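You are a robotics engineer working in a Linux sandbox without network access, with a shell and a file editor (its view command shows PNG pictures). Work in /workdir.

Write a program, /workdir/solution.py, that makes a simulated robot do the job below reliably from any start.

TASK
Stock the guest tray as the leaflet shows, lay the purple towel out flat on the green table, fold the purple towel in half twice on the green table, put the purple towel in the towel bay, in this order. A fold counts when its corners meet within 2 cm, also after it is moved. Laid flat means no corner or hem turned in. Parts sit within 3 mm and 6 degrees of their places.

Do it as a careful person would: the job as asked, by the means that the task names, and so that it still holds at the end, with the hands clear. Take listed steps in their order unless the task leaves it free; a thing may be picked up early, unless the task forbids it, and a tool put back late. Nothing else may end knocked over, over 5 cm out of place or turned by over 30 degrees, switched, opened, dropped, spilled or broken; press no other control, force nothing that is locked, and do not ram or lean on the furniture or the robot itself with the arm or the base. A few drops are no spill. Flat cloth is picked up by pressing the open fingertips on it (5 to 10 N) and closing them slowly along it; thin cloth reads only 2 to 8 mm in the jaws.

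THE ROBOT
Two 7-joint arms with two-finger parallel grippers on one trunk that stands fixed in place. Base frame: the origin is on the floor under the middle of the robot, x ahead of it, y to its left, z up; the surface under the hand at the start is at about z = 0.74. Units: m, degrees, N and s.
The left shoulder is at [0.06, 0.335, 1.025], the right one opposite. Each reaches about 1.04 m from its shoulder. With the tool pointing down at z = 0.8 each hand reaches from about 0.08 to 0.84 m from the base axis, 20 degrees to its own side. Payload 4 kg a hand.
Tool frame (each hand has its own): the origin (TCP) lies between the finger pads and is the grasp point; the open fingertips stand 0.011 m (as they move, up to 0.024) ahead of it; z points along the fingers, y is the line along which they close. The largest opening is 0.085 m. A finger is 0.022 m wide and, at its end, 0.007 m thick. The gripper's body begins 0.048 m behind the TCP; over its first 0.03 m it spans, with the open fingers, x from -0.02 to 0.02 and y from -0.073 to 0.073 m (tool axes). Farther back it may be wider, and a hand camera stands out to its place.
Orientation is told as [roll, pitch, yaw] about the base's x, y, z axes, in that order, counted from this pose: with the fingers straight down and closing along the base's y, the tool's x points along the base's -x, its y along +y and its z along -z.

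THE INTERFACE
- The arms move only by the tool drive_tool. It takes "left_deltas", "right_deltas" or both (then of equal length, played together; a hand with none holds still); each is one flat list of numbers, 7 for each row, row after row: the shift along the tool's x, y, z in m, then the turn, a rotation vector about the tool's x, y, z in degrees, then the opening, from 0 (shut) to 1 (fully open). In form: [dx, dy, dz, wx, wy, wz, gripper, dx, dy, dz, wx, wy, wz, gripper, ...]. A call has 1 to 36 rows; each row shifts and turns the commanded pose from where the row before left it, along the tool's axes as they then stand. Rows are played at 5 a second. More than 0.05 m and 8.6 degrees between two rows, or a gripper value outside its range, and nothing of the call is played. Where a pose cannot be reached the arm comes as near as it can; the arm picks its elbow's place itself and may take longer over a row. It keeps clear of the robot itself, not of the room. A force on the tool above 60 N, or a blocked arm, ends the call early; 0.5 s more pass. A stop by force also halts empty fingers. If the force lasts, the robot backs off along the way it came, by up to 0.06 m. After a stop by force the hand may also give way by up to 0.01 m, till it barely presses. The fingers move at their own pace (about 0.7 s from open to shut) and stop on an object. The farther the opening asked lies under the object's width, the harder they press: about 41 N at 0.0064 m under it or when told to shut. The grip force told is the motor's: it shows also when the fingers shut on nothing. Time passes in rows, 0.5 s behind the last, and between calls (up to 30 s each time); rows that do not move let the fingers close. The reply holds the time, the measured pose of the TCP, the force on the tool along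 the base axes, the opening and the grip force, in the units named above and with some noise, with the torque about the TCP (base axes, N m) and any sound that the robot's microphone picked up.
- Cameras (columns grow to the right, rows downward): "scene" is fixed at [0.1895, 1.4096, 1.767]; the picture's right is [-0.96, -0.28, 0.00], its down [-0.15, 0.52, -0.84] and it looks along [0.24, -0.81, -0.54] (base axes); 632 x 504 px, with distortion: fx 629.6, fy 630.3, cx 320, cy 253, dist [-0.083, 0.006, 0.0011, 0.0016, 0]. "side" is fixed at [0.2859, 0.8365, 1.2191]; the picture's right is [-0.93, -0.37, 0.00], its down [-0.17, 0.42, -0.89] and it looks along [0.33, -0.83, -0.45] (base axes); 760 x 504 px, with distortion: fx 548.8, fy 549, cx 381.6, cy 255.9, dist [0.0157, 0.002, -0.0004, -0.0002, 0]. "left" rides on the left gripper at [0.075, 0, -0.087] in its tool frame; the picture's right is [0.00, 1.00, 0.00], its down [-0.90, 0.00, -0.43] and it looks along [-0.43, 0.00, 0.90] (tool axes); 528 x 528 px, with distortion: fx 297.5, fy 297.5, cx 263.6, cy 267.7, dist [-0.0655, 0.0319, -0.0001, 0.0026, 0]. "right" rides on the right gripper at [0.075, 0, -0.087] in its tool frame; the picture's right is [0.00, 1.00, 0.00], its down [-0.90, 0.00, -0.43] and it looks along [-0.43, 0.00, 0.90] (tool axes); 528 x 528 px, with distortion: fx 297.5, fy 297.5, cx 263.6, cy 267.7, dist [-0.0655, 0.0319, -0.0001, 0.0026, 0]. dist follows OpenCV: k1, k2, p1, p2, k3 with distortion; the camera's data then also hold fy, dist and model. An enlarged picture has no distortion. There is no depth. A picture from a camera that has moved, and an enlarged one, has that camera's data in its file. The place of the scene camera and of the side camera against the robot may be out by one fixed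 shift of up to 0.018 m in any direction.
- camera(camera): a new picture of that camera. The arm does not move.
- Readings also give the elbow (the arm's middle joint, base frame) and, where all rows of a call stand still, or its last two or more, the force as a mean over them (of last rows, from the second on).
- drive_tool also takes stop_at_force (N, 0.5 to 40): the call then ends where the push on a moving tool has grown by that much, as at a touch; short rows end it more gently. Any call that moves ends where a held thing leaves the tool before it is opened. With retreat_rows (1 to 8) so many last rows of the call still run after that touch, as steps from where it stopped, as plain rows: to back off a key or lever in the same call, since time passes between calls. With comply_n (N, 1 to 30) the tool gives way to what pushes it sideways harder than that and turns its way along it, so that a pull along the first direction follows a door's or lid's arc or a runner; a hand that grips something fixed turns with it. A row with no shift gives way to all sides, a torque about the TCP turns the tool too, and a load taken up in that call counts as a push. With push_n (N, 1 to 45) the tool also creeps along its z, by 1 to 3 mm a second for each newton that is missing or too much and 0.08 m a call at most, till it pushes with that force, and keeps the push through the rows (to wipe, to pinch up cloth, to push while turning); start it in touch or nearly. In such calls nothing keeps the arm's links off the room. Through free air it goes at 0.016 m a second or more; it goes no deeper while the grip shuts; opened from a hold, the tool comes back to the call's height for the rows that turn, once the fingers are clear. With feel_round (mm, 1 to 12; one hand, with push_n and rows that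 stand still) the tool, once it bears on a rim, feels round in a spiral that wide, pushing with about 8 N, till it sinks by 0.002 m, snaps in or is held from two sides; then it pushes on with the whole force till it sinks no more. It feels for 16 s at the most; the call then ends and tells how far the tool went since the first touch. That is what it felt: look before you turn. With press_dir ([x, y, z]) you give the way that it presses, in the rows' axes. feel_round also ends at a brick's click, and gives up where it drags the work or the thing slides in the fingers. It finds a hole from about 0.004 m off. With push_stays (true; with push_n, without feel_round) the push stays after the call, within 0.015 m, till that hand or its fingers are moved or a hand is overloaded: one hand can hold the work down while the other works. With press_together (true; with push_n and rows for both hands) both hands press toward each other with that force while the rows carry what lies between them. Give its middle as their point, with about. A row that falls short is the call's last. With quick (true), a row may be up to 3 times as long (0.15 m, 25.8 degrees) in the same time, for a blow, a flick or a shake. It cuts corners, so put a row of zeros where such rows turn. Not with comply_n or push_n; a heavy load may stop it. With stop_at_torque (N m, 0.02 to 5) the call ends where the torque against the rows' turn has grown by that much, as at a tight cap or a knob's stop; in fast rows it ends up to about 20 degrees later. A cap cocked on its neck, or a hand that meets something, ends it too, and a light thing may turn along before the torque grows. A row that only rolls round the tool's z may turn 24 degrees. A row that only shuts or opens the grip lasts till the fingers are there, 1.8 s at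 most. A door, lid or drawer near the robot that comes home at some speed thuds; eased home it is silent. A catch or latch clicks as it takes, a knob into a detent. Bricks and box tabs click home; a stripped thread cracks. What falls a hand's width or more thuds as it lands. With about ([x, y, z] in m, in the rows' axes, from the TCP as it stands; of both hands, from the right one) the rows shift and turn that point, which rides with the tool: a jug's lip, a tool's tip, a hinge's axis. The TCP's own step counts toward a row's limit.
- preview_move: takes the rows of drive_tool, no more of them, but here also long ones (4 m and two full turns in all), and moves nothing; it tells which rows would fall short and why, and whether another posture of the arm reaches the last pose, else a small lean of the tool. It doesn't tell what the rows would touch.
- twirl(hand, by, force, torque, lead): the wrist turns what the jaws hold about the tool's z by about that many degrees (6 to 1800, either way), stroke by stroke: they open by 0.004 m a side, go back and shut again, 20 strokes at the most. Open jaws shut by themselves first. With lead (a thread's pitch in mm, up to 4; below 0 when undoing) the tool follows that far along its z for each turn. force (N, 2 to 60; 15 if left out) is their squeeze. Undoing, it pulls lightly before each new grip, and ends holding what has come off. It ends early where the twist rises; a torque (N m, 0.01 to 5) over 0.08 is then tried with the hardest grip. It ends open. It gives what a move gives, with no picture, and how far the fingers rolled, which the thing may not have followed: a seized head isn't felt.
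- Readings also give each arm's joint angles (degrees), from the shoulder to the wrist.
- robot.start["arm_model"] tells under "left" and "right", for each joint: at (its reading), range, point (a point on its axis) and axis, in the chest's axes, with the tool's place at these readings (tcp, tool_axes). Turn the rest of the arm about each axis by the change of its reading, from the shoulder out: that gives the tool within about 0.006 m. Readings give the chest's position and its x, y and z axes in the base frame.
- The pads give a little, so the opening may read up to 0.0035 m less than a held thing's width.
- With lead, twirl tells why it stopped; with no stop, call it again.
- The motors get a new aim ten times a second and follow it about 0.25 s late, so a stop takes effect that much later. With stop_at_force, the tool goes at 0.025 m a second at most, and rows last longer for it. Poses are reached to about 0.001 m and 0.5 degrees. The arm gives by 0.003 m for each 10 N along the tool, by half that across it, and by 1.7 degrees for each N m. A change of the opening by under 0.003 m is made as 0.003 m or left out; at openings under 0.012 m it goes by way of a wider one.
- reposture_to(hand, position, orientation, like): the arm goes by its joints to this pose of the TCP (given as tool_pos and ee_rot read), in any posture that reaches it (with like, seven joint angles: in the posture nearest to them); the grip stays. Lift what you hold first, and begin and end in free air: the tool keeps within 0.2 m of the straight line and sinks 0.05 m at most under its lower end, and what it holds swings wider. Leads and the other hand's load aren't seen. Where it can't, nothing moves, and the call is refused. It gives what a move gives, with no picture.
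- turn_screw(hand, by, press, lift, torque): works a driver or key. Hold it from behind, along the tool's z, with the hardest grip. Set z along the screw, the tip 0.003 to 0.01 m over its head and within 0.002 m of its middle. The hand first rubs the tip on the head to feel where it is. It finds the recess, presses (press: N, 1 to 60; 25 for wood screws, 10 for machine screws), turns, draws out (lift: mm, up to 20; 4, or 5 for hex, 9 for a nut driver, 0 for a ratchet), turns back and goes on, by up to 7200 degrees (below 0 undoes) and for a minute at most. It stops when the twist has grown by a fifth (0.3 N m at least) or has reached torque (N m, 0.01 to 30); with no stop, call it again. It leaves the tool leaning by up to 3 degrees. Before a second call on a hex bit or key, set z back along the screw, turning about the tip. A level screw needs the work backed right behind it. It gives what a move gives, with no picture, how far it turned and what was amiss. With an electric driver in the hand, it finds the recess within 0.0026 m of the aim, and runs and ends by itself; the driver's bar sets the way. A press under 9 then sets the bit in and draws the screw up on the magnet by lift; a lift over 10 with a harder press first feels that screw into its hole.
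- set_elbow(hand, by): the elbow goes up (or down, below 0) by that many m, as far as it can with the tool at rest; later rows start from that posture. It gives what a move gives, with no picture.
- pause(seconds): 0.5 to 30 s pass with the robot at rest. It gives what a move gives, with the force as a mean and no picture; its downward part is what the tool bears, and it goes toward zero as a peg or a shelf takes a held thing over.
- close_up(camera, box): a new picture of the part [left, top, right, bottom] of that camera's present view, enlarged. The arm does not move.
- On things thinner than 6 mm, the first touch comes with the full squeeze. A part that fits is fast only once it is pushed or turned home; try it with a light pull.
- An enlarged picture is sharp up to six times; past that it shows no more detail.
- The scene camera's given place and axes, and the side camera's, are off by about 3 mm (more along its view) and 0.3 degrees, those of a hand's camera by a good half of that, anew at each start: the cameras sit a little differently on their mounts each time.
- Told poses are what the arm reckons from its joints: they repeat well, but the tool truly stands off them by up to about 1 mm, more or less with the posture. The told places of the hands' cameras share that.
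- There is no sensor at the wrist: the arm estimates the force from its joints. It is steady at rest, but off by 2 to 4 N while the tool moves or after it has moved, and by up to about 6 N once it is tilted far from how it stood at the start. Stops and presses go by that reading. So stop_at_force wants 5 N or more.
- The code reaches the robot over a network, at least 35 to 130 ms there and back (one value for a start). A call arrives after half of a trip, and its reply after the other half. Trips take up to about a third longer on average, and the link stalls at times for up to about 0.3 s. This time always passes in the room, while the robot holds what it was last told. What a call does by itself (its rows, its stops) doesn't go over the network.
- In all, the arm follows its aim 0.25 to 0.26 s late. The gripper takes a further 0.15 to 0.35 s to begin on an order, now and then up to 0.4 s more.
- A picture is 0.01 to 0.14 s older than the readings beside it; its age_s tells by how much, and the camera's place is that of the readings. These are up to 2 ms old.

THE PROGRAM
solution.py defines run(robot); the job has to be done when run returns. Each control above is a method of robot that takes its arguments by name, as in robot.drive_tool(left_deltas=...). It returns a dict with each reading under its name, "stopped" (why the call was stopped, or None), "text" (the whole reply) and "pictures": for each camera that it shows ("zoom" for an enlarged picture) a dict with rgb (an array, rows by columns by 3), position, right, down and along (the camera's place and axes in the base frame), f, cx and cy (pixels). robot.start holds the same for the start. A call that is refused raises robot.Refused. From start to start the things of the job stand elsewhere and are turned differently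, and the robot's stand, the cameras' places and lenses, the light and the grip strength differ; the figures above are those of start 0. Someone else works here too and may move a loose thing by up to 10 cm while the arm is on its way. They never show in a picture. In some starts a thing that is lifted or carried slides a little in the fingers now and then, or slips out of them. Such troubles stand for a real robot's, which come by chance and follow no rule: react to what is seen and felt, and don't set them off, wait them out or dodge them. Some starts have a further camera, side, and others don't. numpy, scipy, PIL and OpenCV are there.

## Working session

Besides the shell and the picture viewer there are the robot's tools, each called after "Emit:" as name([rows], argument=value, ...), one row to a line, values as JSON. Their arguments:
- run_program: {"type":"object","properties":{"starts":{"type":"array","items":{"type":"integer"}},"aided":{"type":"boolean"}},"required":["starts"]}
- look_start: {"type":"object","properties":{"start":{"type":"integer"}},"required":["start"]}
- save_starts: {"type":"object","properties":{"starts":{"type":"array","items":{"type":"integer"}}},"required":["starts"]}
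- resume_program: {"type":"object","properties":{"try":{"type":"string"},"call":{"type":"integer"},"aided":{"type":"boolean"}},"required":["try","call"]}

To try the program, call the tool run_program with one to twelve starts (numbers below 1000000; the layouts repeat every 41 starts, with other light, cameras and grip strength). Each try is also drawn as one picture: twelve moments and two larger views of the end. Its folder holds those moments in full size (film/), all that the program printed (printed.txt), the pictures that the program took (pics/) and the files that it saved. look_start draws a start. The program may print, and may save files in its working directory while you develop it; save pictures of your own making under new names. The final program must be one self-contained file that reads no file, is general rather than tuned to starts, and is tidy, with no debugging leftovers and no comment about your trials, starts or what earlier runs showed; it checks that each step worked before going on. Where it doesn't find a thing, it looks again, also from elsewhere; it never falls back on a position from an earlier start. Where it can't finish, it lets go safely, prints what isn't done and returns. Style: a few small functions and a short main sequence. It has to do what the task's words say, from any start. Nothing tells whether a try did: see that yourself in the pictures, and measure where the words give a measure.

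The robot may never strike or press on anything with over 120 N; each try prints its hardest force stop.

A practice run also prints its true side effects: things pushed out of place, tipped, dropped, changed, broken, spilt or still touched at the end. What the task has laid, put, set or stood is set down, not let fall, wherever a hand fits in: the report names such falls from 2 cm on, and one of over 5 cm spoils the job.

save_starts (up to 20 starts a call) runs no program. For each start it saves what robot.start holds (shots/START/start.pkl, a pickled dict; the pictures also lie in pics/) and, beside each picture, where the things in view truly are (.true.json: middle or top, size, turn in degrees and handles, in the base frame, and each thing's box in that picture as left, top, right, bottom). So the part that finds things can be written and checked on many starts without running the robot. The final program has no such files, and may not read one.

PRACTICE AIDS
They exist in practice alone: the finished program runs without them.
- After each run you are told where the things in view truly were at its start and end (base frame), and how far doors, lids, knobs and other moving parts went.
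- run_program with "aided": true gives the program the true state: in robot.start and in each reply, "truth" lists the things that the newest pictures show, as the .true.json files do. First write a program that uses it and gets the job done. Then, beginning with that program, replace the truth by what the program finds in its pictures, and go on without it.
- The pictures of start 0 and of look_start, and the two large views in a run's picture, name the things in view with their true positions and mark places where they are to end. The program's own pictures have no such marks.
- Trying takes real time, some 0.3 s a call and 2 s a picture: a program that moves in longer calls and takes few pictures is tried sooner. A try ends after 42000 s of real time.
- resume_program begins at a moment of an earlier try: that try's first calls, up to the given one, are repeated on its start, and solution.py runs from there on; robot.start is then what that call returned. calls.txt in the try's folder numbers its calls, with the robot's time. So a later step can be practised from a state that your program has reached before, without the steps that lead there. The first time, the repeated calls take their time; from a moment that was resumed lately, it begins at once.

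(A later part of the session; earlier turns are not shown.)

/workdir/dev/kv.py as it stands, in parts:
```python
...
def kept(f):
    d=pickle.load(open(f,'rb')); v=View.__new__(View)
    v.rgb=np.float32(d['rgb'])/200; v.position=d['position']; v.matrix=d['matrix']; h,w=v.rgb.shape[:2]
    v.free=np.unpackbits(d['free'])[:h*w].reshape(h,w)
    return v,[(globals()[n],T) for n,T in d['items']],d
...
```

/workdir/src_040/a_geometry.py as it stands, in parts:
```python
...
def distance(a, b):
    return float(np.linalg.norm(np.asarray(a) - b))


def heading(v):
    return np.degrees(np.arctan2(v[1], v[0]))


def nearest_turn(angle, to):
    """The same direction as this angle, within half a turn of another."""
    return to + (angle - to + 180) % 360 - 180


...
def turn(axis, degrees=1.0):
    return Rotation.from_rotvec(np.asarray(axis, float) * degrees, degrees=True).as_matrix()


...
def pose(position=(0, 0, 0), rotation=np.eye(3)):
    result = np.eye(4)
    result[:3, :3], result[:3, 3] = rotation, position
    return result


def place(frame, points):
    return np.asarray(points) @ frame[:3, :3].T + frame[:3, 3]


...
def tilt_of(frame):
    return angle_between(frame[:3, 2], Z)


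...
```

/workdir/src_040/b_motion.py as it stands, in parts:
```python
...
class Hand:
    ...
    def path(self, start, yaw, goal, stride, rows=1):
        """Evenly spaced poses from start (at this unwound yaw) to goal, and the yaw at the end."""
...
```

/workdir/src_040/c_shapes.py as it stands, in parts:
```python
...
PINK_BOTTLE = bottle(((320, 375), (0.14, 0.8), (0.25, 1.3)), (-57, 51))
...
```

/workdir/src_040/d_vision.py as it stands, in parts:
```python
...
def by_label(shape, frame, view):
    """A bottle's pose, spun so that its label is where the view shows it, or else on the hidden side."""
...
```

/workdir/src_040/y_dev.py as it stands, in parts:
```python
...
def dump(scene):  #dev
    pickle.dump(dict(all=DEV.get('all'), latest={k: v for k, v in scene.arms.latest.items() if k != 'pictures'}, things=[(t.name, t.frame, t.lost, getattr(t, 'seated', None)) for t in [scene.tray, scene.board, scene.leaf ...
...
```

```bash
cd /workdir && cat src/h_towel.py
```

```text
# ---------------------------------------------------------------- the towel

SIDE, LAYER = 0.317, 0.006
BITE = 0.05  # how far the jaws are open when they come down on an edge
OUTSIDE = 0.004  # how far outside an edge the outer finger comes down
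FLAP = 0.045  # how far a pinched edge unrolls when it is let go
SKEWS = (0.015, 0.004)  # how far the left and the right corner are led to the right in the first fold
LAYING_LEANS = sorted((max(along - 10, 2 * (10 - along)) + 3 * abs(across), along, across)
                      for along in range(-20, 41, 5) for across in range(-18, 19, 6))
PACKET = Shape([prism(175, 100, 0, 0, 120)], [], None, 180)  # the folded towel, hanging from the jaws


@dataclass
class Outline:
    """The towel from above. Its corners run far left, near left, near right, far right."""
    corners: np.ndarray
    area: float
    rim: np.ndarray

    @property
    def middle(self):
        return self.corners.mean(0)

    @property
    def lengths(self):
        return np.linalg.norm(self.corners - np.roll(self.corners, -1, axis=0), axis=1)

    def ends(self, side):
        return self.corners[side % 4], self.corners[(side + 1) % 4]

    def outward(self, side):
        first, last = self.ends(side)
        return np.cross(unit(last - first), Z)

    def edge(self, point, outward):
        """How far out the towel reaches on a finger's breadth, along the line through a point."""
        near = self.rim[abs((self.rim - point) @ np.cross(Z, outward)) < 0.011]
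        return point + outward * ((near - point) @ outward).max()

    def shown_in(self, view, height):
        """Whether the towel still ends here, as far as the view tells."""
        inward = 0.012 * unit(self.middle - self.rim)
        inside, outside = self.rim + Z * height + inward, self.rim + Z * height - inward
        purple = view.coloured(TOWEL_COLOUR)
        agree = (sample(purple, view.project(inside)) - sample(purple, view.project(outside)))[view.sees(inside) & view.sees(outside)]
        note('shown', len(agree), round(float(agree.mean()), 2))  #dev
        return agree.sum() >= 0.6 * len(agree)

    def measures(self, depth, width, tolerance):
        """Whether it is a full rectangle of this size."""
        diagonals = np.linalg.norm(self.corners[:2] - self.corners[2:], axis=1)
        return (abs(self.lengths - (depth, width, depth, width)).max() < tolerance and np.ptp(diagonals) < 2 * tolerance
                and abs(self.area - depth * width) < tolerance * (depth + width))


LEFT, NEAR, RIGHT, FAR = range(4)


@dataclass
class Pinch:
    """One hand's hold on an edge of the towel: the outer finger comes down beside it, the inner one on it."""
    hand: Hand
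    edge: np.ndarray
    outward: np.ndarray
    sense: int  # on which side the hand's camera is
    width: float
    layers: int = 1

    def tool(self, tips, outward=None, tilt=0):
        """The pose with the shut fingertips at this point."""
        outward = self.outward if outward is None else outward
        return backed(tool_pose(tips, heading(outward) + 90 * self.sense, np.cross(Z, outward) * tilt), tip_ahead(0))

    @property
    def flap(self):
        """How much of the towel comes into the jaws."""
        return self.width - OUTSIDE

    def closing(self, width):
        """The pose at this opening with the inner finger on its spot and the outer one low over the table."""
        tilt = np.radians(5 * self.layers)
        tilt = min(tilt, 0.003 * self.layers / max(width, 0.001))
        inner = self.edge - self.outward * self.flap + Z * (0.0035 * self.layers)
        middle = inner + (self.outward * np.cos(tilt) - Z * np.sin(tilt)) * width / 2
        return backed(self.tool(middle, tilt=np.degrees(tilt)), tip_ahead(width) - tip_ahead(0))

    @property
    def start(self):
        return self.closing(self.width)


def sharpened(corner, neighbours, rim):
    """Where the two edges meet that run from a rounded corner toward its neighbours."""
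    normals, offsets = [], []
    for neighbour in neighbours:
        along = unit(neighbour - corner)
        ahead, aside = (rim - corner) @ along, (rim - corner) @ (-along[1], along[0])
        near = rim[(0.008 < ahead) & (ahead < 0.045) & (abs(aside) < 0.007)]
        if len(near) < 10:
            return corner
        normals.append(np.linalg.svd(near - near.mean(0))[2][1])
        offsets.append(normals[-1] @ near.mean(0))
    meeting = np.linalg.lstsq(normals, offsets, rcond=None)[0]
    return meeting if distance(meeting, corner) < 0.008 else corner


def trace(scene, views, height):
    """The outline, in these views, of the towel with its edges at this height."""
    steps = np.arange(-0.3, 0.3, 0.001)
    points = GRID[scene.towel].mean(0) + steps[:, None, None] * X + steps[:, None] * Y + height * Z
    patch = largest(overhead(views, [view.coloured(TOWEL_COLOUR) for view in views], points) > 0.6)
    if patch.sum() < 5000:
        raise Trouble('the towel is not to be seen')
    patch = ndimage.binary_fill_holes(patch)
    rim = points[ndimage.binary_dilation(patch) & ~patch][:, :2]
    hull = cv2.approxPolyDP(cv2.convexHull(np.float32(rim)), 0.001, True)[:, 0]
    rough = np.array(max(itertools.combinations(hull, 4), key=lambda four: cv2.contourArea(np.array(four))), float)
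    rough = np.roll(rough, -rough.sum(1).argmax(), axis=0)
    corners = [sharpened(rough[i], rough[[i - 1, i - 3]], rim) for i in range(4)]
    return Outline(np.insert(corners, 2, TABLE, axis=1), patch.sum() * 1e-6, np.insert(rim, 2, TABLE, axis=1))


def look_at_towel(scene, layers):
    """Look down on the towel with both cameras."""
    for _ in range(2):
        if not scene.towel.any():
            raise Trouble('the towel is not to be seen')
        middle = GRID[scene.towel].mean(0)
        for hand in scene.arms.hands:
            over = tool_pose(flat(middle) + (0, 0.145 * hand.side, 1.06), 90 * hand.side)
            travel(scene, hand, within_reach(hand, over), JAWS)
        scene.arms.play()
        views = [scene.look(hand) for hand in scene.arms.hands]
        scene.map_table(views)
        if scene.towel.any() and distance(GRID[scene.towel].mean(0), middle) < 0.06:
            break
    outline = trace(scene, views, LAYER * layers)
    tnote('look', outline, views)  #dev
    return outline


def together(goals, stride=0.02):
    """Queue straight moves that the hands begin and end together."""
    rows = max(len(hand.path(hand.aim, hand.yaw, goal, stride)[0]) for hand, goal in goals.items())
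    for hand, goal in goals.items():
        hand.go(goal, rows=rows)


def take(scene, pinches, outline=None):
    """Press the open fingertips down, and draw the outer finger in while the inner one holds still."""
    for pinch in pinches:
        travel(scene, pinch.hand, backed(pinch.start, 0.06), pinch.width)
    scene.arms.play()
    for pinch in pinches:
        pinch.hand.arrive()
    if outline and not outline.shown_in(scene.look(pinch.hand), LAYER * pinch.layers):
        raise Trouble('the towel is no longer where it was')
    together({pinch.hand: moved(pinch.start, 0.002 * Z) for pinch in pinches})
    scene.arms.play()
    for pinch in pinches:
        widths = pinch.width * np.clip(np.arange(13, -4, -1) / 11, 0, 1)
        offset = pinch.hand.aim @ inverse(pinch.start)
        for leading, width in zip(widths[1:], widths):
            pinch.hand.step(offset @ pinch.closing((leading + width) / 2), width)
    scene.arms.play(push_n=7)
    tnote('pinched', [(p.hand.name, p.hand.reading('width'), p.hand.reading('force'), np.round(p.hand.aim[:3, 3], 4), round((p.edge - place(p.hand.aim, 0.024 * Z)) @ p.outward, 4), p.hand.reading('joint angles')) for p in pinches])  #dev
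    if any(pinch.hand.reading('width') < min(0.0026 * pinch.layers, 0.008) for pinch in pinches):
        raise Trouble('the fingers missed the towel')


def let_go(scene, hands, *strokes):
    """Open the jaws in strokes, each a shift of the hands and an opening, and rise."""
    for hand in hands:
        for shift, width in strokes:
            start, opening = hand.aim, max(hand.opening, hand.reading('width'))
            for part in (1 / 4, 2 / 4, 3 / 4, 1, 1):
                hand.step(within_reach(hand, moved(start, shift * part)), opening + (width - opening) * part)
        for rise, stride in ((0.03, 0.01), (0.05, 0.025)):
            hand.go(within_reach(hand, moved(hand.aim, rise * Z)), stride=stride)
    scene.arms.play()
    tnote('let go')  #dev


def unroll(scene, hands, onward):
    """Let go of an edge that has been turned over: it is curled up in the jaws, and has to unroll onward."""
    let_go(scene, hands, (-0.018 * onward, 0.043), (0.045 * onward + 0.004 * Z, 0.06))


def hem_pinches(scene, outline, side, insets, width):
    """Both hands' holds on the near or far hem, so far from its left and right end."""
    ends = sorted(outline.ends(side), key=lambda corner: -corner[1])
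    along, outward = unit(ends[0] - ends[1]), outline.outward(side)
    return [Pinch(hand, outline.edge(end - along * inset * hand.side, outward), outward, hand.side * int(np.sign(outward[0])), width)
            for hand, end, inset in zip(scene.arms.hands, ends, insets)]


def flat_spot(scene):
    """The pose of the square of table where the spread towel has most room and both hands reach it."""
    free = scene.table
    for thing in (scene.tray, scene.board, scene.leaflet):
        free = free & ~np.asarray(thing.covers(GRID))
    room = np.minimum(ndimage.distance_transform_edt(free) * CELL, 0.035)
    room += 0.1 * np.minimum(ndimage.distance_transform_edt(~scene.tray.covers(GRID)) * CELL, 0.1)
    middles, best = GRID[::2, ::2].reshape(-1, 3), (-np.inf, None)
    square = np.array([turn(Z, yaw) @ (0.5, at, 0) for yaw in range(0, 360, 90) for at in np.arange(-0.5, 0.5, 0.1)]) * SIDE
    for yaw in range(-20, 21, 5):
        cells = (middles[:, None] + square @ turn(Z, yaw).T - GRID[0, 0])[..., 1::-1] / CELL
        worth = sample(np.float32(room), cells).min(1) - 1e-4 * abs(yaw) - 0.02 * middles[:, 0]
        for hand in scene.arms.hands:
            far, near = (np.linalg.norm(flat(middles + turn(Z, yaw) @ (ahead, 0.13 * hand.side, 0) - hand.shoulder), axis=1)
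                         for ahead in (0.14, -0.12))
            worth -= np.maximum(far - 0.7, 0) + np.maximum(0.29 - near, 0)
        best = max(best, (worth.max(), pose(middles[worth.argmax()], turn(Z, yaw))), key=by_score)
    note('flat spot', round(best[0], 4), show(best[1]))  #dev
    return best[1]


def draw_out(scene, outline, lift):
    """Take the near hem with both hands and draw the towel out over the table, if need be after lifting it clear."""
    spot, insets = flat_spot(scene), (0.02, 0.02) if lift else (0.06, 0.016)
    pinches = hem_pinches(scene, outline, NEAR, insets, BITE if lift else 0.047)
    take(scene, pinches)
    span = min(distance(pinches[0].edge, pinches[1].edge) + 0.01, SIDE - sum(insets) - 0.004)
    hanging = SIDE - BITE

    def carry(back, height, stride):
        tips = [(SIDE / 2 - back, (insets[1] - insets[0] + span * hand.side) / 2, height) for hand in scene.arms.hands]
        together({pinch.hand: within_reach(pinch.hand, pinch.tool(place(spot, tip), -spot[:3, 0], 90 * max(height - 0.03, 0)))
                  for pinch, tip in zip(pinches, tips)}, stride)

    together({pinch.hand: moved(pinch.hand.aim, 0.02 * Z) for pinch in pinches}, 0.01)
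    if lift:
        carry(SIDE / 2 - place(inverse(spot), outline.middle)[0], hanging + 0.03, 0.025)
        carry(-0.015, hanging + 0.03, 0.025)
        carry(-0.015, hanging + 0.01, 0.025)
        carry(hanging - 0.025, 0.03, 0.02)
    carry(hanging, 0.03, 0.012)
    carry(hanging, 0.015, 0.012)
    scene.arms.play()
    tnote('laid')  #dev
    let_go(scene, scene.arms.hands, (0 * Z, 0.05))


def lay_flat(scene):
    """Draw the towel out till it lies flat, and tell its outline."""
    for attempt in range(5):
        outline = look_at_towel(scene, 1)
        if outline.measures(SIDE, SIDE, 0.018):
            return outline
        draw_out(scene, outline, lift=attempt > 0)
    raise Trouble('the towel does not lie flat')


def turn_over(scene, pinches, targets, height):
    """Carry the pinched edge in an arc, till the fingertips stand over the targets at this height."""
    starts = [place(pinch.hand.aim, tip_ahead(0) * Z) for pinch in pinches]
    for angle in np.linspace(0, np.pi, 17)[1:]:
        part, rise = (1 - np.cos(angle)) / 2, Z * (0.105 * np.sin(angle) + height)
        together({pinch.hand: pinch.tool(start + ((target - start) * part + rise) * angle / np.pi)
                  for pinch, start, target in zip(pinches, starts, targets)}, 0.04)
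    scene.arms.play()
    tnote('turned')  #dev


def fold_toward(scene):
    """The first fold, once the towel lies flat: both hands lay the far hem on the near one.

    The upper layer goes a little to the right, since it gains on the lower one in the second fold.
    """
    outline = lay_flat(scene)
    pinches = hem_pinches(scene, outline, FAR, (0.016, 0.016), BITE)
    take(scene, pinches, outline)
    onward = outline.outward(NEAR)
    right = np.cross(Z, onward)
    targets = [corner - onward * FLAP + right * (0.016 * hand.side + skew)
               for hand, corner, skew in zip(scene.arms.hands, outline.ends(NEAR), SKEWS)]
    turn_over(scene, pinches, targets, 0.022)
    unroll(scene, scene.arms.hands, onward)


def ease(obstacles, pinch, tools):
    """How well a hand gets to these poses: clear of everything, and well within its reach."""
    points = hand_points(round(1000 * pinch.width))
    gap = min(min(obstacles.gaps(place(tool, points))[1:], default=1) for tool in tools)
    _, spans, _, _, windings = zip(*map(pinch.hand.posture, tools))
    strain = 0.1 * max(max(spans) - 0.66, 0) + 1e-4 * max(np.abs(windings).max() - 120, 0)
    return min(gap, 0.02) - strain - sum(not pinch.hand.reaches(tool) for tool in tools)


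def fold_across(scene):
    """The second fold: one hand lays the left end on the right one, so that the near corners meet."""
    outline = look_at_towel(scene, 2)
    if not outline.measures(SIDE / 2, SIDE, 0.03):
        raise Trouble('the towel is not folded in half')
    outward = np.cross(outline.outward(NEAR), Z)
    left, right = (outline.edge(corner - 0.012 * outline.outward(NEAR), outward * side)
                   for corner, side in zip(outline.ends(NEAR), (1, -1)))
    edge = outline.edge(np.mean(outline.ends(LEFT), axis=0), outward)
    target = edge - outward * ((2 * edge - left - right) @ outward - FLAP + 0.002)
    options = [Pinch(hand, edge, outward, sense, BITE, 2) for hand in scene.arms.hands for sense in (1, -1)]
    obstacles = Obstacles(scene)
    pinch = max(options, key=lambda option: ease(obstacles, option, [option.start, option.tool(target + 0.03 * Z)]))
    park(scene, pinch.hand.other)
    take(scene, [pinch], outline)
    turn_over(scene, [pinch], [target], 0.034)
    unroll(scene, [pinch.hand], -outward)


def laying(pinch, outline, tips, outward):
    """The poses that lay the hanging towel down till the fingertips are over a point, and what their leans cost."""
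    hanging = (pinch.edge - outline.edge(pinch.edge, -pinch.outward)) @ pinch.outward - pinch.flap
    yaw, way, cost = heading(outward) + 90 * pinch.sense, [], 0
    for ahead, height in [(-hanging, hanging + 0.05), (-hanging, hanging + 0.02), (-0.03, 0.045), (0, 0.02)]:
        for awkwardness, along, across in LAYING_LEANS:
            lean = along * np.cross(Z, outward) + across * outward
            tool = backed(tool_pose(tips + outward * ahead + Z * height, yaw, lean), tip_ahead(0))
            if pinch.hand.reaches(tool):
                break
        way.append(tool)
        cost += awkwardness
    return way, cost


def plan_stowing(scene, outline):
    """The best hold on the folded towel's open end, the way it then points in the bay, and the poses that lay it there."""
    hand, obstacles = scene.arms.right, Obstacles(scene)
    outward = unit(np.mean(outline.ends(RIGHT), axis=0) - np.mean(outline.ends(LEFT), axis=0))
    edge = outline.edge(outline.middle + 0.01 * outline.outward(NEAR), outward)
    options = []
    for sense, quarter in itertools.product((1, -1), range(4)):
        pinch = Pinch(hand, edge, outward, sense, 0.078, 4)
        tips = (edge - outward * (pinch.flap - 0.008) - outline.middle) @ turn(Z, heading(outward))
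        laid = scene.bay @ pose(rotation=turn(Z, 90 * quarter))
        way, leaning = laying(pinch, outline, place(laid, tips), laid[:3, 0])
        turning = abs(hand.unwound(way[0]) - hand.unwound(pinch.start))
        options.append((ease(obstacles, pinch, [pinch.start, *way]) - 2e-5 * turning - 5e-5 * leaning, pinch, laid[:3, 0], way))
    note('stow options', [round(float(o[0]), 4) for o in options], [np.int32(yaw_and_lean(t)[1] @ pose(rotation=turn(Z, heading(max(options, key=by_score)[2])))[:3, :2]).tolist() for t in max(options, key=by_score)[3]])  #dev
    return max(options, key=by_score)[1:]


def lies_in_bay(scene):
    """Look down on the bay, find the tray again, and tell whether the towel lies within the bay's walls."""
    hand, middle = scene.arms.right, scene.bay[:3, 3]
    travel(scene, hand, within_reach(hand, tool_pose(middle + 0.28 * Z, heading(middle - hand.shoulder))), JAWS).arrive()
    view = scene.look(hand)
    sight_tray(scene, view, BAY)
    if sample(view.coloured(TOWEL_COLOUR), view.project(place(scene.bay, loop(150, 150, 40, 15)))).mean() < 0.3:
        return False
    scene.map_table([view])
    outline = trace(scene, [view], 0.02)
    tnote('stowed', outline, [view])  #dev
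    note('in bay', mm(place(inverse(scene.bay), outline.rim).min(0)), mm(place(inverse(scene.bay), outline.rim).max(0)))  #dev
    if abs(place(inverse(scene.bay), outline.rim)).max() > 0.106:
        raise Trouble('the towel lies over the wall of the bay')
    return True


def stow(scene):
    """Take the folded towel by its open end, which keeps the layers together, and lay it into the bay spine first."""
    hand = scene.arms.right
    if lies_in_bay(scene):
        return
    outline = look_at_towel(scene, 4)
    if not outline.measures(SIDE / 2, SIDE / 2, 0.035):
        raise Trouble('the towel is not folded in half twice')
    pinch, onward, way = plan_stowing(scene, outline)
    park(scene, hand.other)
    take(scene, [pinch], outline)
    for tool in laying(pinch, outline, pinch.edge - pinch.outward * pinch.flap, pinch.outward)[0][::-1]:
        hand.go(tool, stride=0.018)
    hand.play()
    tnote('lifted')  #dev
    hand.load, hand.held, scene.towel = Thing('towel', PACKET), np.eye(4), np.zeros_like(scene.towel)
    travel(scene, hand, way[0]).play()
    tnote('over')  #dev
    for tool in way[1:]:
        hand.go(tool, stride=0.015)
    hand.play()
    tnote('in')  #dev
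    hand.load = None
    let_go(scene, [hand], (0.025 * onward + 0.005 * Z, 0.06))
    note('bay', show(scene.bay), 'outward', np.round(onward, 2))  #dev
    if not lies_in_bay(scene):
        raise Trouble('the towel has not reached the bay')
```

```bash
cd /workdir && cat dev/sub.py && cat dev/lib.py && cat dev/kv.py && cat dev/t41.py && ls runs | tail -20 && grep -h "label\|body wash" runs/040_start40/log.txt | cut -c1-220
```

```text
def sub(p,a,b):
    p='/workdir/src/'+p; s=open(p).read(); assert s.count(a)==1,(p,a,s.count(a)); open(p,'w').write(s.replace(a,b))
def func(p,name,new):
    """replace a top-level def (or method when name is indented)"""
    import re
    p='/workdir/src/'+p; s=open(p).read(); ind=len(name)-len(name.lstrip())
    m=re.search(r'^%sdef %s\(.*\n(?:(?:%s.*|\s*)\n)*'%(' '*ind,name.strip(),' '*(ind+1)),s+'\n',re.M); assert m,(p,name)
    body=m.group(0); tail=body[len(body.rstrip('\n')):]
    open(p,'w').write((s[:m.start()]+(new.strip('\n')+tail if new.strip() else '')+s[m.end():]).rstrip('\n')+'\n')
import sys,glob,types
sys.path.insert(0,'/workdir/dev')
from common import load,truth,sheet,label
import pickle, time
exec(''.join(open(f).read() for f in sorted(glob.glob('/workdir/src/*.py'))))
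np.set_printoptions(precision=4,suppress=True,linewidth=200)
def draw(view,items,scale=2,crop=None,im=None):
    im=cv2.resize(np.uint8(np.clip(view.rgb,0,1)*255),None,fx=scale,fy=scale,interpolation=cv2.INTER_CUBIC)
    for shape,frame in items:
        p,n,r=outline(shape,frame,view)
        for (u,v),s in zip(view.project(p),view.sees(p)):
            if abs(u)<2000 and abs(v)<2000: cv2.circle(im,(int(round((u+.5)*scale-.5)),int(round((v+.5)*scale-.5))),1 if scale>2 else 0,(255,0,0) if s else (0,0,255),-1)
    if crop is not None:
        c,h=crop; u,v=(view.project(c)*scale).astype(int); h=int(h*scale)
        im=cv2.copyMakeBorder(im,h,h,h,h,cv2.BORDER_CONSTANT); u=np.clip(u,0,im.shape[1]-2*h); v=np.clip(v,0,im.shape[0]-2*h); im=im[v:v+2*h,u:u+2*h]
    return im
def balance(v,g=None):
    g=np.float32((0.6,0.75,0.66)/v.table_colour()) if g is None else g
    v.rgb=v.rgb*g; return g
def show(T): 
    return '%s yaw %.2f tilt %.2f'%(np.round(T[:3,3]*1000,2),heading(T[:3,0]),angle_between(T[:3,2],Z))
def toolof(d,h): return pose(d[h+'_tool_pos'],Rotation.from_euler('xyz',d[h+'_ee_rot'],degrees=True).as_matrix()@DOWN)
def survey_views(s,run='013'):
    P=pickle.load(open(f'runs/{run}_start{s}/survey.pkl','rb')); d=load(s); V={}
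    for h in('left','right'):
        shots=[(d['pictures'][h],toolof(d,h),JAWS)]+[(p,p['tool'],p['width']) for p in P if p['hand']==h]
        m=camera_mount(shots); g=(0.6,0.75,0.66)/np.median([View(*x,m).table_colour() for x in shots],0)
        V[h]=[View(*x,m,g) for x in shots]; V[h+'m']=m
    return V
NAMES={'green rinsing cup':CUP,'green cup lid':LID,'toothbrush box':BOX,'white soap dish':DISH,'yellow soap bar':SOAP,'shampoo bottle':BLUE_BOTTLE,'body wash bottle':PINK_BOTTLE,'guest tray':TRAY,'leaflet':LEAFLET}
class FakeRobot:
    class Refused(Exception): pass
def loadscene(f):
    d=pickle.load(open(f,'rb')); r=FakeRobot(); r.start=d['latest']; sc=Scene(Arms(r))
    for t,(n,F,lost,seated) in zip([sc.tray,sc.board,sc.leaflet,*sc.parts],d['things']):
        t.frame,t.lost=F,lost
        if seated is not None: t.seated=seated
    sc.holders=[Thing('holder',HOLDER,F) for F in d['holders']]
    N=GRID.shape[0]*GRID.shape[1]; sc.table,sc.bare,sc.towel=[np.unpackbits(m)[:N].reshape(GRID.shape[:2])>0 for m in d['maps']]
    sc.mounts={h:d['mounts'][h.name] for h in sc.arms.hands}; sc.balances={h:d['balances'][h.name] for h in sc.arms.hands}
    return sc
import json
def run_view(d,sc,f):
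    """View from a run's saved picture; f = basename like 041_left"""
    h=f.split('_')[1]; hand=getattr(sc.arms,h); s=int(d.rstrip('/').split('start')[-1])
    def cam(p): return pose(p['position'],np.array([p['right'],p['down'],p['along']]).T)
    p=json.load(open(f'{d}/pics/{f}.json')); p['rgb']=cv2.imread(f'{d}/pics/{f}.png')[...,::-1].copy()
    p0=json.load(open(f'{d}/pics/000_{h}.json'))
    s0=load(s); rel=inverse(cam(s0['pictures'][h]))@toolof(s0,h)
    return View(p,cam(p)@rel,JAWS,sc.mounts[hand],sc.balances[hand])
# contact sheet of kept views: python3 dev/kv.py out.png scale file...
import sys; exec(open('/workdir/dev/lib.py').read())
def kept(f):
    d=pickle.load(open(f,'rb')); v=View.__new__(View)
    v.rgb=np.float32(d['rgb'])/200; v.position=d['position']; v.matrix=d['matrix']; h,w=v.rgb.shape[:2]
    v.free=np.unpackbits(d['free'])[:h*w].reshape(h,w)
    return v,[(globals()[n],T) for n,T in d['items']],d
if __name__=='__main__':
    out=sys.argv[1]; sc=float(sys.argv[2]); ims=[]
    for f in sys.argv[3:]:
        v,items,d=kept(f); im=draw(v,items,sc); cv2.putText(im,f.split('/',1)[1][:40],(4,14),0,0.45,(255,255,0),1); ims.append(im)
    n=min(len(ims),int(1700//ims[0].shape[1]))
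    while len(ims)%n: ims.append(ims[0]*0)
    cv2.imwrite(out,np.vstack([np.hstack(ims[i:i+n]) for i in range(0,len(ims),n)])[...,::-1])
import sys; sys.path.insert(0,'dev')
from lib import *
from kv import kept
ims=[]; rows=[]
for l in open('/tmp/t40.txt'):
    w=l.split(); f='runs/'+w[0]+'_close.pkl'
    v,items,d=kept(f); s,F=items[0]; shape=s.bare(); out=[]
    for g in rocked(shape,F,np.outer((0,180),F[:3,1])):
        sc,G=match(shape,[g],[v],0.012,LOOSE); p,n,r=outline(shape,G,v); r=r&v.sees(p)
        e=[nearest_edges(v,v.project(p[r]),n[r],r[r]&k,2)[1].mean() if r.any() else -1 for k in(True,False)]
        out.append((r.any(),sc,*e,G))
    o=max(out,key=lambda o:o[:2]); c=min(out,key=lambda o:o[:2])
    rows.append((o[3],'%s true %s | open %.2f dark %.2f any %.2f | closed %.2f'%(w[0].ljust(30),w[2],*o[1:4],c[1])))
    if int(w[2])>30 or o[2]<0.25 and o[1]>0.5:
        im=draw(v,[(s,o[4])],1.6,(place(F,s.middle),75)); cv2.putText(im,'%.2f %.2f %.2f|%.2f'%(*o[1:4],c[1]),(2,14),0,0.5,(255,255,0),1); ims.append(im)
for r in sorted(rows)[:24]: print(r[1])
while len(ims)%6: ims.append(ims[0]*0)
cv2.imwrite('view/a.png',np.vstack([np.hstack(ims[i:i+6]) for i in range(0,len(ims),6)])[...,::-1])
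036_start24
036_start27
036_start3
036_start7
037_start26
037_start27
037_start30
037_start34
037_start35
037_start36
037_start39
038_start30
039_start30
040_start28
040_start30
040_start31
040_start33
040_start34
040_start35
040_start40
[14 14 65] update body wash 0.77 [613.3 204.3 747. ] yaw -1.3 tilt 0.2
[149 268 823] update body wash 0.97 [612.8 204.6 747.3] yaw -1.7 tilt 0.2
[179 322 962] update body wash 0.91 [613.  204.1 748.8] yaw -2.1 tilt 0.6
[256 468 1344] label [472.1 -36.3 740. ] yaw 14.0 tilt 0.0 TRUE err [ 0.1  0.7 -0. ] yaw 14.0 tilt 0 z 0.783
[274 495 1417] update body wash 1.05 [612.9 204.4 749.1] yaw -2.4 tilt 0.8
[274 495 1418] relay body wash left 0.25 [472. -36. 740.] yaw -75.0 tilt 0.0 grip [ 0.   0.  72.4] yaw -105.0 tilt 180.0
[277 502 1433] close body wash [np.float64(0.89), np.float64(0.72)] [612.8 205.1 748.6] yaw -5.5 tilt 0.5
[280 508 1443] grip body wash 0.03 0.03 19.7 [-0.2 -0.1 -1. ] r[-0.2  0.1 -0. ] [21.9, 47.9, 17.5, 78.0, -15.6, 56.6, 106.2]
[282 513 1458] in hand body wash 0.85 [0. 0. 0.] r[ 0.2 -0.1 -0. ] | slid 0.84 [-1.3  0.1  1. ] r[ 0.1 -0.5  0. ]
[288 525 1485] close body wash [np.float64(0.87), np.float64(0.71)] [472.5 -36.3 740. ] yaw -80.1 tilt 0.2
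[288 525 1485] label [472.4 -36.5 740. ] yaw -155.0 tilt 0.0 TRUE err [0.4 0.5 0. ] yaw -164.0 tilt 0 z 0.783
[288 525 1486] seat body wash 2.17 grip [ 0.   0.  72.4] yaw -90.0 tilt 180.0
[290 528 1492] close body wash [np.float64(0.89), np.float64(0.74)] [472.7 -36.4 740.3] yaw -154.6 tilt 0.1
[293 533 1503] grip body wash 0.03 0.03 20.5 [-0.1  0.2 -0. ] r[-0.1 -0.1  0.1] [24.6, 43.2, -17.5, 91.7, 16.4, 47.6, 66.1]
[295 539 1522] in hand body wash 0.82 [ 0.3 -0.7 -0. ] r[0.4 0.3 0. ] | slid 0.82 [ 0.4 -0.7  0.2] r[0.4 0.5 0. ]
[297 540 1528] in hand body wash 0.83 [ 0.3 -0.1  0. ] r[0.1 0.1 0. ] | slid 0.82 [ 0.2 -0.1  0.4] r[0.1 0.3 0. ]
[300 546 1554] lowered body wash -0.1 [0.3 0.8 0.1] r[-0.1  0.3 -0.2] [0.6, -1.2, 0.9] [-0.6, 50.5, 8.3, 71.4, -6.9, 58.6, 24.3]
[305 550 1566] check body wash 0.9 [1, -7, 2] 0.1 TRUE err [-0.5  0.3  0.2] yaw 96.0 tilt 0 z 0.788
```

```bash
cd /workdir && grep -H "\] label" runs/03[4-9]*/log.txt runs/040*/log.txt | sed 's/runs\///; s/\/log.txt//' | awk '{print}' | cut -c1-170 | grep TRUE | head -80
```

```text
035_start0:[206 371 1401] label [427.   15.6 740. ] yaw -151.0 tilt 0.0 TRUE err [-1.  -0.4 -0. ] yaw -96.0 tilt 0 z 0.783
035_start0:[208 376 1415] label [426.6  16.3 740. ] yaw -94.0 tilt 0.0 TRUE err [-1.4  0.3 -0. ] yaw -96.0 tilt 0 z 0.783
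035_start0:[210 379 1422] label [426.4  15.8 740. ] yaw -95.0 tilt 0.0 TRUE err [-1.6 -0.2 -0. ] yaw -96.0 tilt 0 z 0.783
035_start0:[243 439 1588] label [427.   15.7 740. ] yaw -146.0 tilt 0.0 TRUE err [-0.  -0.3 -0. ] yaw -90.0 tilt 0 z 0.783
035_start0:[245 444 1600] label [426.   16.7 740. ] yaw -89.0 tilt 0.0 TRUE err [-1.   0.7 -0. ] yaw -90.0 tilt 0 z 0.783
035_start0:[247 447 1606] label [426.   16.3 740. ] yaw -90.0 tilt 0.0 TRUE err [-1.   0.3 -0. ] yaw -90.0 tilt 0 z 0.783
035_start0:[276 506 1771] label [428.3  16.4 740. ] yaw 29.3 tilt 0.0 TRUE err [-0.7  0.4 -0. ] yaw 30.0 tilt 0 z 0.783
035_start10:[276 465 1729] label [ 467.6 -118.9  740. ] yaw -114.0 tilt 0.0 TRUE err [-0.4  0.1 -0. ] yaw -113.0 tilt 0 z 0.783
035_start10:[306 523 1909] label [ 463.4 -167.4  740. ] yaw 91.0 tilt 0.0 TRUE err [-0.6 -0.4 -0. ] yaw 17.0 tilt 0 z 0.783
035_start10:[308 530 1926] label [ 464.5 -167.8  740. ] yaw 17.0 tilt 0.0 TRUE err [ 0.5 -0.8  0. ] yaw 17.0 tilt 0 z 0.783
035_start10:[358 630 2240] label [ 464.7 -168.2  740. ] yaw -62.8 tilt 0.0 TRUE err [-0.3 -1.2  0. ] yaw -63.0 tilt 0 z 0.783
035_start10:[388 695 2464] label [468.2 -80.9 740. ] yaw 33.6 tilt 0.0 TRUE err [ 0.2 -0.9 -0. ] yaw 36.0 tilt 0 z 0.783
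035_start10:[417 752 2623] label [ 464.9 -168.2  740. ] yaw 30.3 tilt 0.0 TRUE err [-0.1 -1.2  0. ] yaw 32.0 tilt 0 z 0.783
035_start10:[446 808 2810] label [468.8 -79.7 740. ] yaw 34.4 tilt 0.0 TRUE err [-0.2 -0.7 -0. ] yaw 34.0 tilt 0 z 0.783
035_start11:[218 393 1509] label [330.8 -31.7 740. ] yaw -104.0 tilt 0.0 TRUE err [-0.2  0.3  0. ] yaw -105.0 tilt 0 z 0.783
035_start11:[251 449 1666] label [521.7  88.1 740. ] yaw -145.0 tilt 0.0 TRUE err [-0.3  1.1  0. ] yaw -90.0 tilt 0 z 0.783
035_start11:[253 455 1678] label [521.2  87.5 740. ] yaw -90.0 tilt 0.0 TRUE err [-0.8  0.5  0. ] yaw -90.0 tilt 0 z 0.783
035_start11:[255 457 1685] label [521.1  87.6 740. ] yaw -91.0 tilt 0.0 TRUE err [-0.9  0.6  0. ] yaw -90.0 tilt 0 z 0.783
035_start13:[229 396 1510] label [412.9  -7.8 740. ] yaw 1.0 tilt 0.0 TRUE err [ 0.9  0.2 -0. ] yaw -1.0 tilt 0 z 0.783
035_start13:[261 450 1660] label [412.6  -7.2 740. ] yaw -148.0 tilt 0.0 TRUE err [ 1.6 -0.2 -0. ] yaw -91.0 tilt 0 z 0.783
035_start13:[263 456 1672] label [411.6  -6.6 740. ] yaw 5.0 tilt 0.0 TRUE err [ 0.6  0.4 -0. ] yaw -91.0 tilt 0 z 0.783
035_start13:[265 461 1684] label [412.3  -6.9 740. ] yaw -141.0 tilt 0.0 TRUE err [ 1.3  0.1 -0. ] yaw -91.0 tilt 0 z 0.783
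035_start13:[267 466 1697] label [411.7  -6.8 740. ] yaw -91.0 tilt 0.0 TRUE err [ 0.7  0.2 -0. ] yaw -91.0 tilt 0 z 0.783
035_start13:[295 519 1841] label [412.2  -7.5 740. ] yaw 74.9 tilt 0.0 TRUE err [ 1.2 -0.5 -0. ] yaw 75.0 tilt 0 z 0.783
035_start13:[324 569 1988] label [412.  -92.3 740. ] yaw 74.5 tilt 0.0 TRUE err [ 1.  -0.3 -0. ] yaw 75.0 tilt 0 z 0.783
035_start15:[222 401 1540] label [ 420.3 -160.8  740. ] yaw -92.0 tilt 0.0 TRUE err [ 0.3 -0.8 -0. ] yaw -92.0 tilt 0 z 0.783
035_start15:[266 499 1822] label [422.3 -62.9 740. ] yaw 111.0 tilt 0.0 TRUE err [ 0.3  0.1 -0. ] yaw 112.0 tilt 0 z 0.783
035_start15:[296 558 2007] label [ 420.1 -160.3  740. ] yaw 59.7 tilt 0.0 TRUE err [1.1 0.7 0. ] yaw 61.0 tilt 0 z 0.783
035_start15:[325 614 2172] label [424.  -83.8 740. ] yaw 59.9 tilt 0.0 TRUE err [ 0.   0.2 -0. ] yaw 61.0 tilt 0 z 0.783
035_start15:[355 673 2371] label [ 419.6 -159.1  740. ] yaw 60.7 tilt 0.0 TRUE err [ 0.6  0.9 -0. ] yaw 61.0 tilt 0 z 0.783
035_start15:[380 721 2615] label [436.4 -60.5 740. ] yaw 155.4 tilt 0.0 TRUE err [  9.4  12.5 -26. ] yaw -137.0 tilt 0 z 0.809
035_start20:[308 534 1846] label [380.2 -43.2 740. ] yaw -152.0 tilt 0.0 TRUE err [-0.8  0.8  0. ] yaw -95.0 tilt 0 z 0.783
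035_start20:[310 539 1858] label [380.1 -44.1 740. ] yaw -94.0 tilt 0.0 TRUE err [-0.9 -0.1  0. ] yaw -95.0 tilt 0 z 0.783
035_start20:[312 542 1864] label [380.6 -43.7 740. ] yaw -96.0 tilt 0.0 TRUE err [-0.4  0.3  0. ] yaw -95.0 tilt 0 z 0.783
035_start20:[344 598 2055] label [380.1 -43.4 740. ] yaw 77.0 tilt 0.0 TRUE err [0.1 0.6 0. ] yaw 78.0 tilt 0 z 0.783
035_start20:[374 651 2221] label [380.  -43.4 740. ] yaw -16.6 tilt 0.0 TRUE err [0.  0.6 0. ] yaw -15.0 tilt 0 z 0.783
035_start24:[1081 2030 6409] label [448.2 -31.5 740. ] yaw -89.0 tilt 0.0 TRUE err [ 0.2  0.5 -0. ] yaw -89.0 tilt 0 z 0.783
035_start24:[1116 2103 6583] label [448.9 -32.  740. ] yaw -94.0 tilt 0.0 TRUE err [-0.1 -0.   0. ] yaw -94.0 tilt 0 z 0.783
036_start15:[229 408 1160] label [ 420.6 -160.9  740. ] yaw -57.0 tilt 0.0 TRUE err [ 0.6  0.1 -0. ] yaw -58.0 tilt 0 z 0.783
036_start15:[262 471 1349] label [ 420.2 -161.   740. ] yaw -120.0 tilt 0.0 TRUE err [ 0.2 -0.  -0. ] yaw -130.0 tilt 0 z 0.783
036_start15:[315 566 1652] label [ 420.7 -159.8  740. ] yaw 50.0 tilt 0.0 TRUE err [0.7 0.2 0. ] yaw 50.0 tilt 0 z 0.783
036_start2:[225 390 1115] label [568.5 128.6 747. ] yaw -148.2 tilt 0.0 TRUE err [-0.5  0.6  0. ] yaw -93.0 tilt 0 z 0.79
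036_start2:[227 395 1128] label [568.2 128.5 747. ] yaw -92.2 tilt 0.0 TRUE err [-0.8  0.5  0. ] yaw -93.0 tilt 0 z 0.79
036_start2:[229 398 1135] label [567.8 128.4 747. ] yaw -94.2 tilt 0.0 TRUE err [-1.2  0.4 -0. ] yaw -93.0 tilt 0 z 0.79
036_start2:[249 433 1239] label [498.5 131.9 747. ] yaw -144.0 tilt 0.0 TRUE err [-0.5 -0.1  0. ] yaw -93.0 tilt 0 z 0.79
036_start2:[251 439 1253] label [498.4 131.4 747. ] yaw 10.0 tilt 0.0 TRUE err [-0.6 -0.6  0. ] yaw -93.0 tilt 0 z 0.79
036_start2:[253 446 1270] label [498.5 131.5 747. ] yaw -93.0 tilt 0.0 TRUE err [-0.5 -0.5  0. ] yaw -93.0 tilt 0 z 0.79
036_start24:[247 420 1227] label [487.5 136.9 740. ] yaw -176.0 tilt 0.0 TRUE err [-0.5  0.9 -0. ] yaw -177.0 tilt 0 z 0.783
036_start24:[298 501 1458] label [487.8 140.8 740. ] yaw 16.0 tilt 0.0 TRUE err [-0.2  0.8 -0. ] yaw 15.0 tilt 0 z 0.783
036_start3:[210 373 1000] label [515.2 140.5 747. ] yaw -151.9 tilt 0.0 TRUE err [0.2 0.5 0. ] yaw -90.0 tilt 0 z 0.79
036_start3:[212 378 1011] label [514.6 140.1 747. ] yaw 0.1 tilt 0.0 TRUE err [-0.4  0.1  0. ] yaw -90.0 tilt 0 z 0.79
036_start3:[214 383 1022] label [514.9 140.3 747. ] yaw -145.9 tilt 0.0 TRUE err [-0.1  0.3  0. ] yaw -90.0 tilt 0 z 0.79
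036_start3:[216 389 1032] label [514.8 140.2 747. ] yaw 7.1 tilt 0.0 TRUE err [-0.2  0.2  0. ] yaw -90.0 tilt 0 z 0.79
036_start7:[375 648 1847] label [460.7 -96.8 740. ] yaw -85.0 tilt 0.0 TRUE err [-0.3  0.2  0. ] yaw -85.0 tilt 0 z 0.783
036_start7:[438 774 2192] label [ 469.9 -100.3  748.7] yaw 138.6 tilt 6.8 TRUE err [0.8 1.6 8.4] yaw 43.0 tilt 180 z 0.783
036_start7:[440 779 2202] label [ 464.9 -105.9  740. ] yaw -88.6 tilt 0.0 TRUE err [-4.1  1.1 -0. ] yaw 43.0 tilt 180 z 0.783
036_start7:[443 786 2216] label [ 470.4 -107.2  745.5] yaw 61.4 tilt 0.0 TRUE err [ 1.4 -0.2  5.5] yaw 43.0 tilt 180 z 0.783
036_start7:[445 793 2229] label [ 467.1 -100.1  746.8] yaw -138.8 tilt 6.6 TRUE err [-1.9  1.9  6.5] yaw 43.0 tilt 180 z 0.783
036_start7:[500 899 2581] label [ 469.3 -135.8  740. ] yaw 120.0 tilt 0.0 TRUE err [0.3 0.2 0. ] yaw 122.0 tilt 0 z 0.783
037_start26:[214 416 1173] label [488.   75.9 740. ] yaw -166.0 tilt 0.0 TRUE err [ 0.  -0.1 -0. ] yaw -109.0 tilt 0 z 0.783
037_start26:[216 421 1185] label [487.9  76.1 740. ] yaw -108.0 tilt 0.0 TRUE err [-0.1  0.1 -0. ] yaw -109.0 tilt 0 z 0.783
037_start26:[218 424 1192] label [487.7  75.9 740. ] yaw -110.0 tilt 0.0 TRUE err [-0.3 -0.1 -0. ] yaw -109.0 tilt 0 z 0.783
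037_start26:[251 490 1384] label [488.7  75.7 740. ] yaw -65.0 tilt 0.0 TRUE err [ 0.7 -0.3  0. ] yaw -65.0 tilt 0 z 0.783
037_start27:[237 429 1197] label [499.7 143.7 740. ] yaw 160.0 tilt 0.0 TRUE err [-0.3 -0.3 -0. ] yaw 161.0 tilt 0 z 0.783
037_start27:[269 482 1341] label [498.6 143.8 740. ] yaw -133.0 tilt 0.0 TRUE err [-0.4 -0.2 -0. ] yaw -133.0 tilt 0 z 0.783
037_start27:[290 516 1427] label [498.3 142.9 740. ] yaw -149.7 tilt 0.0 TRUE err [ 0.3 -0.1  0. ] yaw -133.0 tilt 0 z 0.783
037_start27:[292 522 1439] label [498.1 143.  740. ] yaw -132.7 tilt 0.0 TRUE err [ 0.1  0.  -0. ] yaw -133.0 tilt 0 z 0.783
037_start36:[274 550 1604] label [ 484.7 -159.9  740. ] yaw 180.0 tilt 0.0 TRUE err [ 0.7  0.1 -0. ] yaw -126.0 tilt 0 z 0.783
037_start36:[276 555 1615] label [ 484.8 -160.1  740. ] yaw -125.0 tilt 0.0 TRUE err [ 0.8 -0.1 -0. ] yaw -126.0 tilt 0 z 0.783
037_start36:[278 558 1622] label [ 484.7 -159.7  740. ] yaw -126.0 tilt 0.0 TRUE err [ 0.7  0.3 -0. ] yaw -126.0 tilt 0 z 0.783
037_start36:[313 625 1854] label [ 484.7 -159.   740. ] yaw -130.0 tilt 0.0 TRUE err [ 0.7  0.  -0. ] yaw -138.0 tilt 0 z 0.783
037_start39:[233 434 1185] label [352.4  27.1 740. ] yaw 3.0 tilt 0.0 TRUE err [-0.6  0.1  0. ] yaw 3.0 tilt 0 z 0.783
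037_start39:[267 493 1353] label [352.2  27.9 740. ] yaw -173.0 tilt 0.0 TRUE err [ 0.2 -0.1 -0. ] yaw 177.0 tilt 0 z 0.783
040_start28:[209 393 1250] label [408.5  31.3 740. ] yaw -151.0 tilt 0.0 TRUE err [ 0.5 -0.7  0. ] yaw -91.0 tilt 0 z 0.783
040_start28:[211 398 1261] label [408.5  31.7 740. ] yaw -3.0 tilt 0.0 TRUE err [ 0.5 -0.3  0. ] yaw -91.0 tilt 0 z 0.783
040_start28:[213 403 1273] label [408.4  31.3 740. ] yaw -155.0 tilt 0.0 TRUE err [ 0.4 -0.7  0. ] yaw -91.0 tilt 0 z 0.783
040_start28:[215 408 1284] label [408.1  31.5 740. ] yaw -7.0 tilt 0.0 TRUE err [ 0.1 -0.5  0. ] yaw -91.0 tilt 0 z 0.783
040_start28:[229 435 1346] label [408.5  31.7 740. ] yaw -127.0 tilt 0.0 TRUE err [ 0.5 -0.3 -0. ] yaw -129.0 tilt 0 z 0.783
040_start28:[261 494 1493] label [407.8  31.4 740. ] yaw -147.0 tilt 0.0 TRUE err [-0.2 -0.6  0. ] yaw -91.0 tilt 0 z 0.783
040_start28:[263 499 1505] label [407.8  31.8 740. ] yaw -91.0 tilt 0.0 TRUE err [-0.2 -0.2  0. ] yaw -91.0 tilt 0 z 0.783
```

```bash
cd /workdir && cat > dev/t43.py <<'E'
import sys,glob,re; sys.path.insert(0,'dev')
from lib import *
from kv import kept
rows=[]
for f in sorted(glob.glob('runs/03[5-9]*/v*_close.pkl')+glob.glob('runs/04*/v*_close.pkl')):
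    if not ('bodywash' in f or 'shampoo' in f): continue
    v,items,d=kept(f); s,F=items[0]
    if tilt_of(F)>1 or not d['truth']: continue
    m=place(F,s.middle); ts=[t for t in d['truth'] if 'bottle' in t['name'] and 'centre' in t and distance(t['centre'],m)<0.004 and t['tilt']<2]
    if not ts: continue
    t=ts[0]; T=pose(F[:3,3],turn(Z,t['yaw']))
    cam=nearest_turn(heading(v.position-m)-heading(-T[:3,1]),0)
    e=nearest_turn(heading(by_label(s,F,v)[:3,0])-t['yaw'],0)
    rows.append((s is PINK_BOTTLE,cam,e,f,T))
pickle.dump(rows,open('/tmp/lab.pkl','wb'))
for pink in (0,1):
    print(pink,[(int(r[1]),int(round(r[2]))) for r in sorted(rows,key=lambda r:r[1]) if r[0]==pink and abs(r[1])<110])
E
python3 dev/t43.py
```

```text
0 [(-108, 71), (-106, 73), (-105, 73), (-103, 76), (-99, 81), (-96, 84), (-95, 84), (-94, -3), (-93, 86), (-93, 91), (-91, 88), (-88, 1), (-88, 0), (-87, 0), (-87, 96), (-87, 0), (-86, 97), (-86, 2), (-85, 0), (-84, 1), (-83, 1), (-80, 103), (-79, 1), (-77, -2), (-77, -2), (-76, -1), (-75, 2), (-71, 112), (-61, -3), (-61, -1), (-60, 123), (-59, -2), (-58, -1), (-57, 2), (-55, -1), (-51, -1), (-49, -1), (-48, -2), (-47, 0), (-46, 0), (-46, -1), (-45, 0), (-45, -1), (-45, -2), (-45, -1), (-44, 1), (-44, 0), (-44, 2), (-43, 3), (-37, -1), (-34, 0), (-34, -1), (-33, -1), (-32, -1), (-31, -1), (-31, -1), (-31, -1), (-30, -1), (-30, 0), (-30, -2), (-30, 0), (-30, -2), (-29, -2), (-29, 0), (-29, 0), (-29, 0), (-28, -1), (-28, 1), (-28, 0), (-22, -2), (-22, 1), (-16, -1), (-14, -1), (-9, -2), (-5, -2), (-2, -2), (-1, -1), (-1, 0), (-1, 0), (-1, 2), (0, -1), (0, -1), (0, 0), (0, 0), (0, 0), (0, 4), (0, 0), (0, 0), (0, 0), (0, 0), (1, 1), (1, 0), (1, 2), (1, 0), (1, 1), (2, 2), (8, 2), (9, 1), (10, 5), (14, 5), (14, 3), (20, 0), (24, 1), (26, 0), (26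, 2), (26, 3), (28, 1), (30, 1), (30, 0), (30, 2), (30, 0), (31, 0), (31, 1), (31, 0), (31, -1), (32, 1), (32, 1), (32, 0), (33, 0), (33, -1), (33, -1), (33, -1), (34, 1), (34, 1), (34, 0), (34, 0), (35, 0), (35, 1), (38, 0), (38, 2), (39, 1), (40, 1), (41, 0), (41, -1), (41, 0), (41, 1), (42, 0), (43, 0), (45, 0), (46, 0), (47, 0), (48, 1), (51, 10), (52, 0), (52, 2), (54, 0), (55, 1), (55, 0), (55, -1), (56, 2), (57, 0), (57, -1), (57, 0), (58, 9), (58, 1), (58, 1), (59, 1), (59, 2), (59, 0), (60, 0), (60, 8), (62, 9), (62, 0), (63, 1), (63, -1), (63, 0), (63, 1), (63, 0), (64, 8), (65, 1), (68, -1), (73, -1), (73, -1), (84, -91), (91, 0), (94, -86), (98, -81), (102, -79), (104, -76), (108, -72)]
1 []
```

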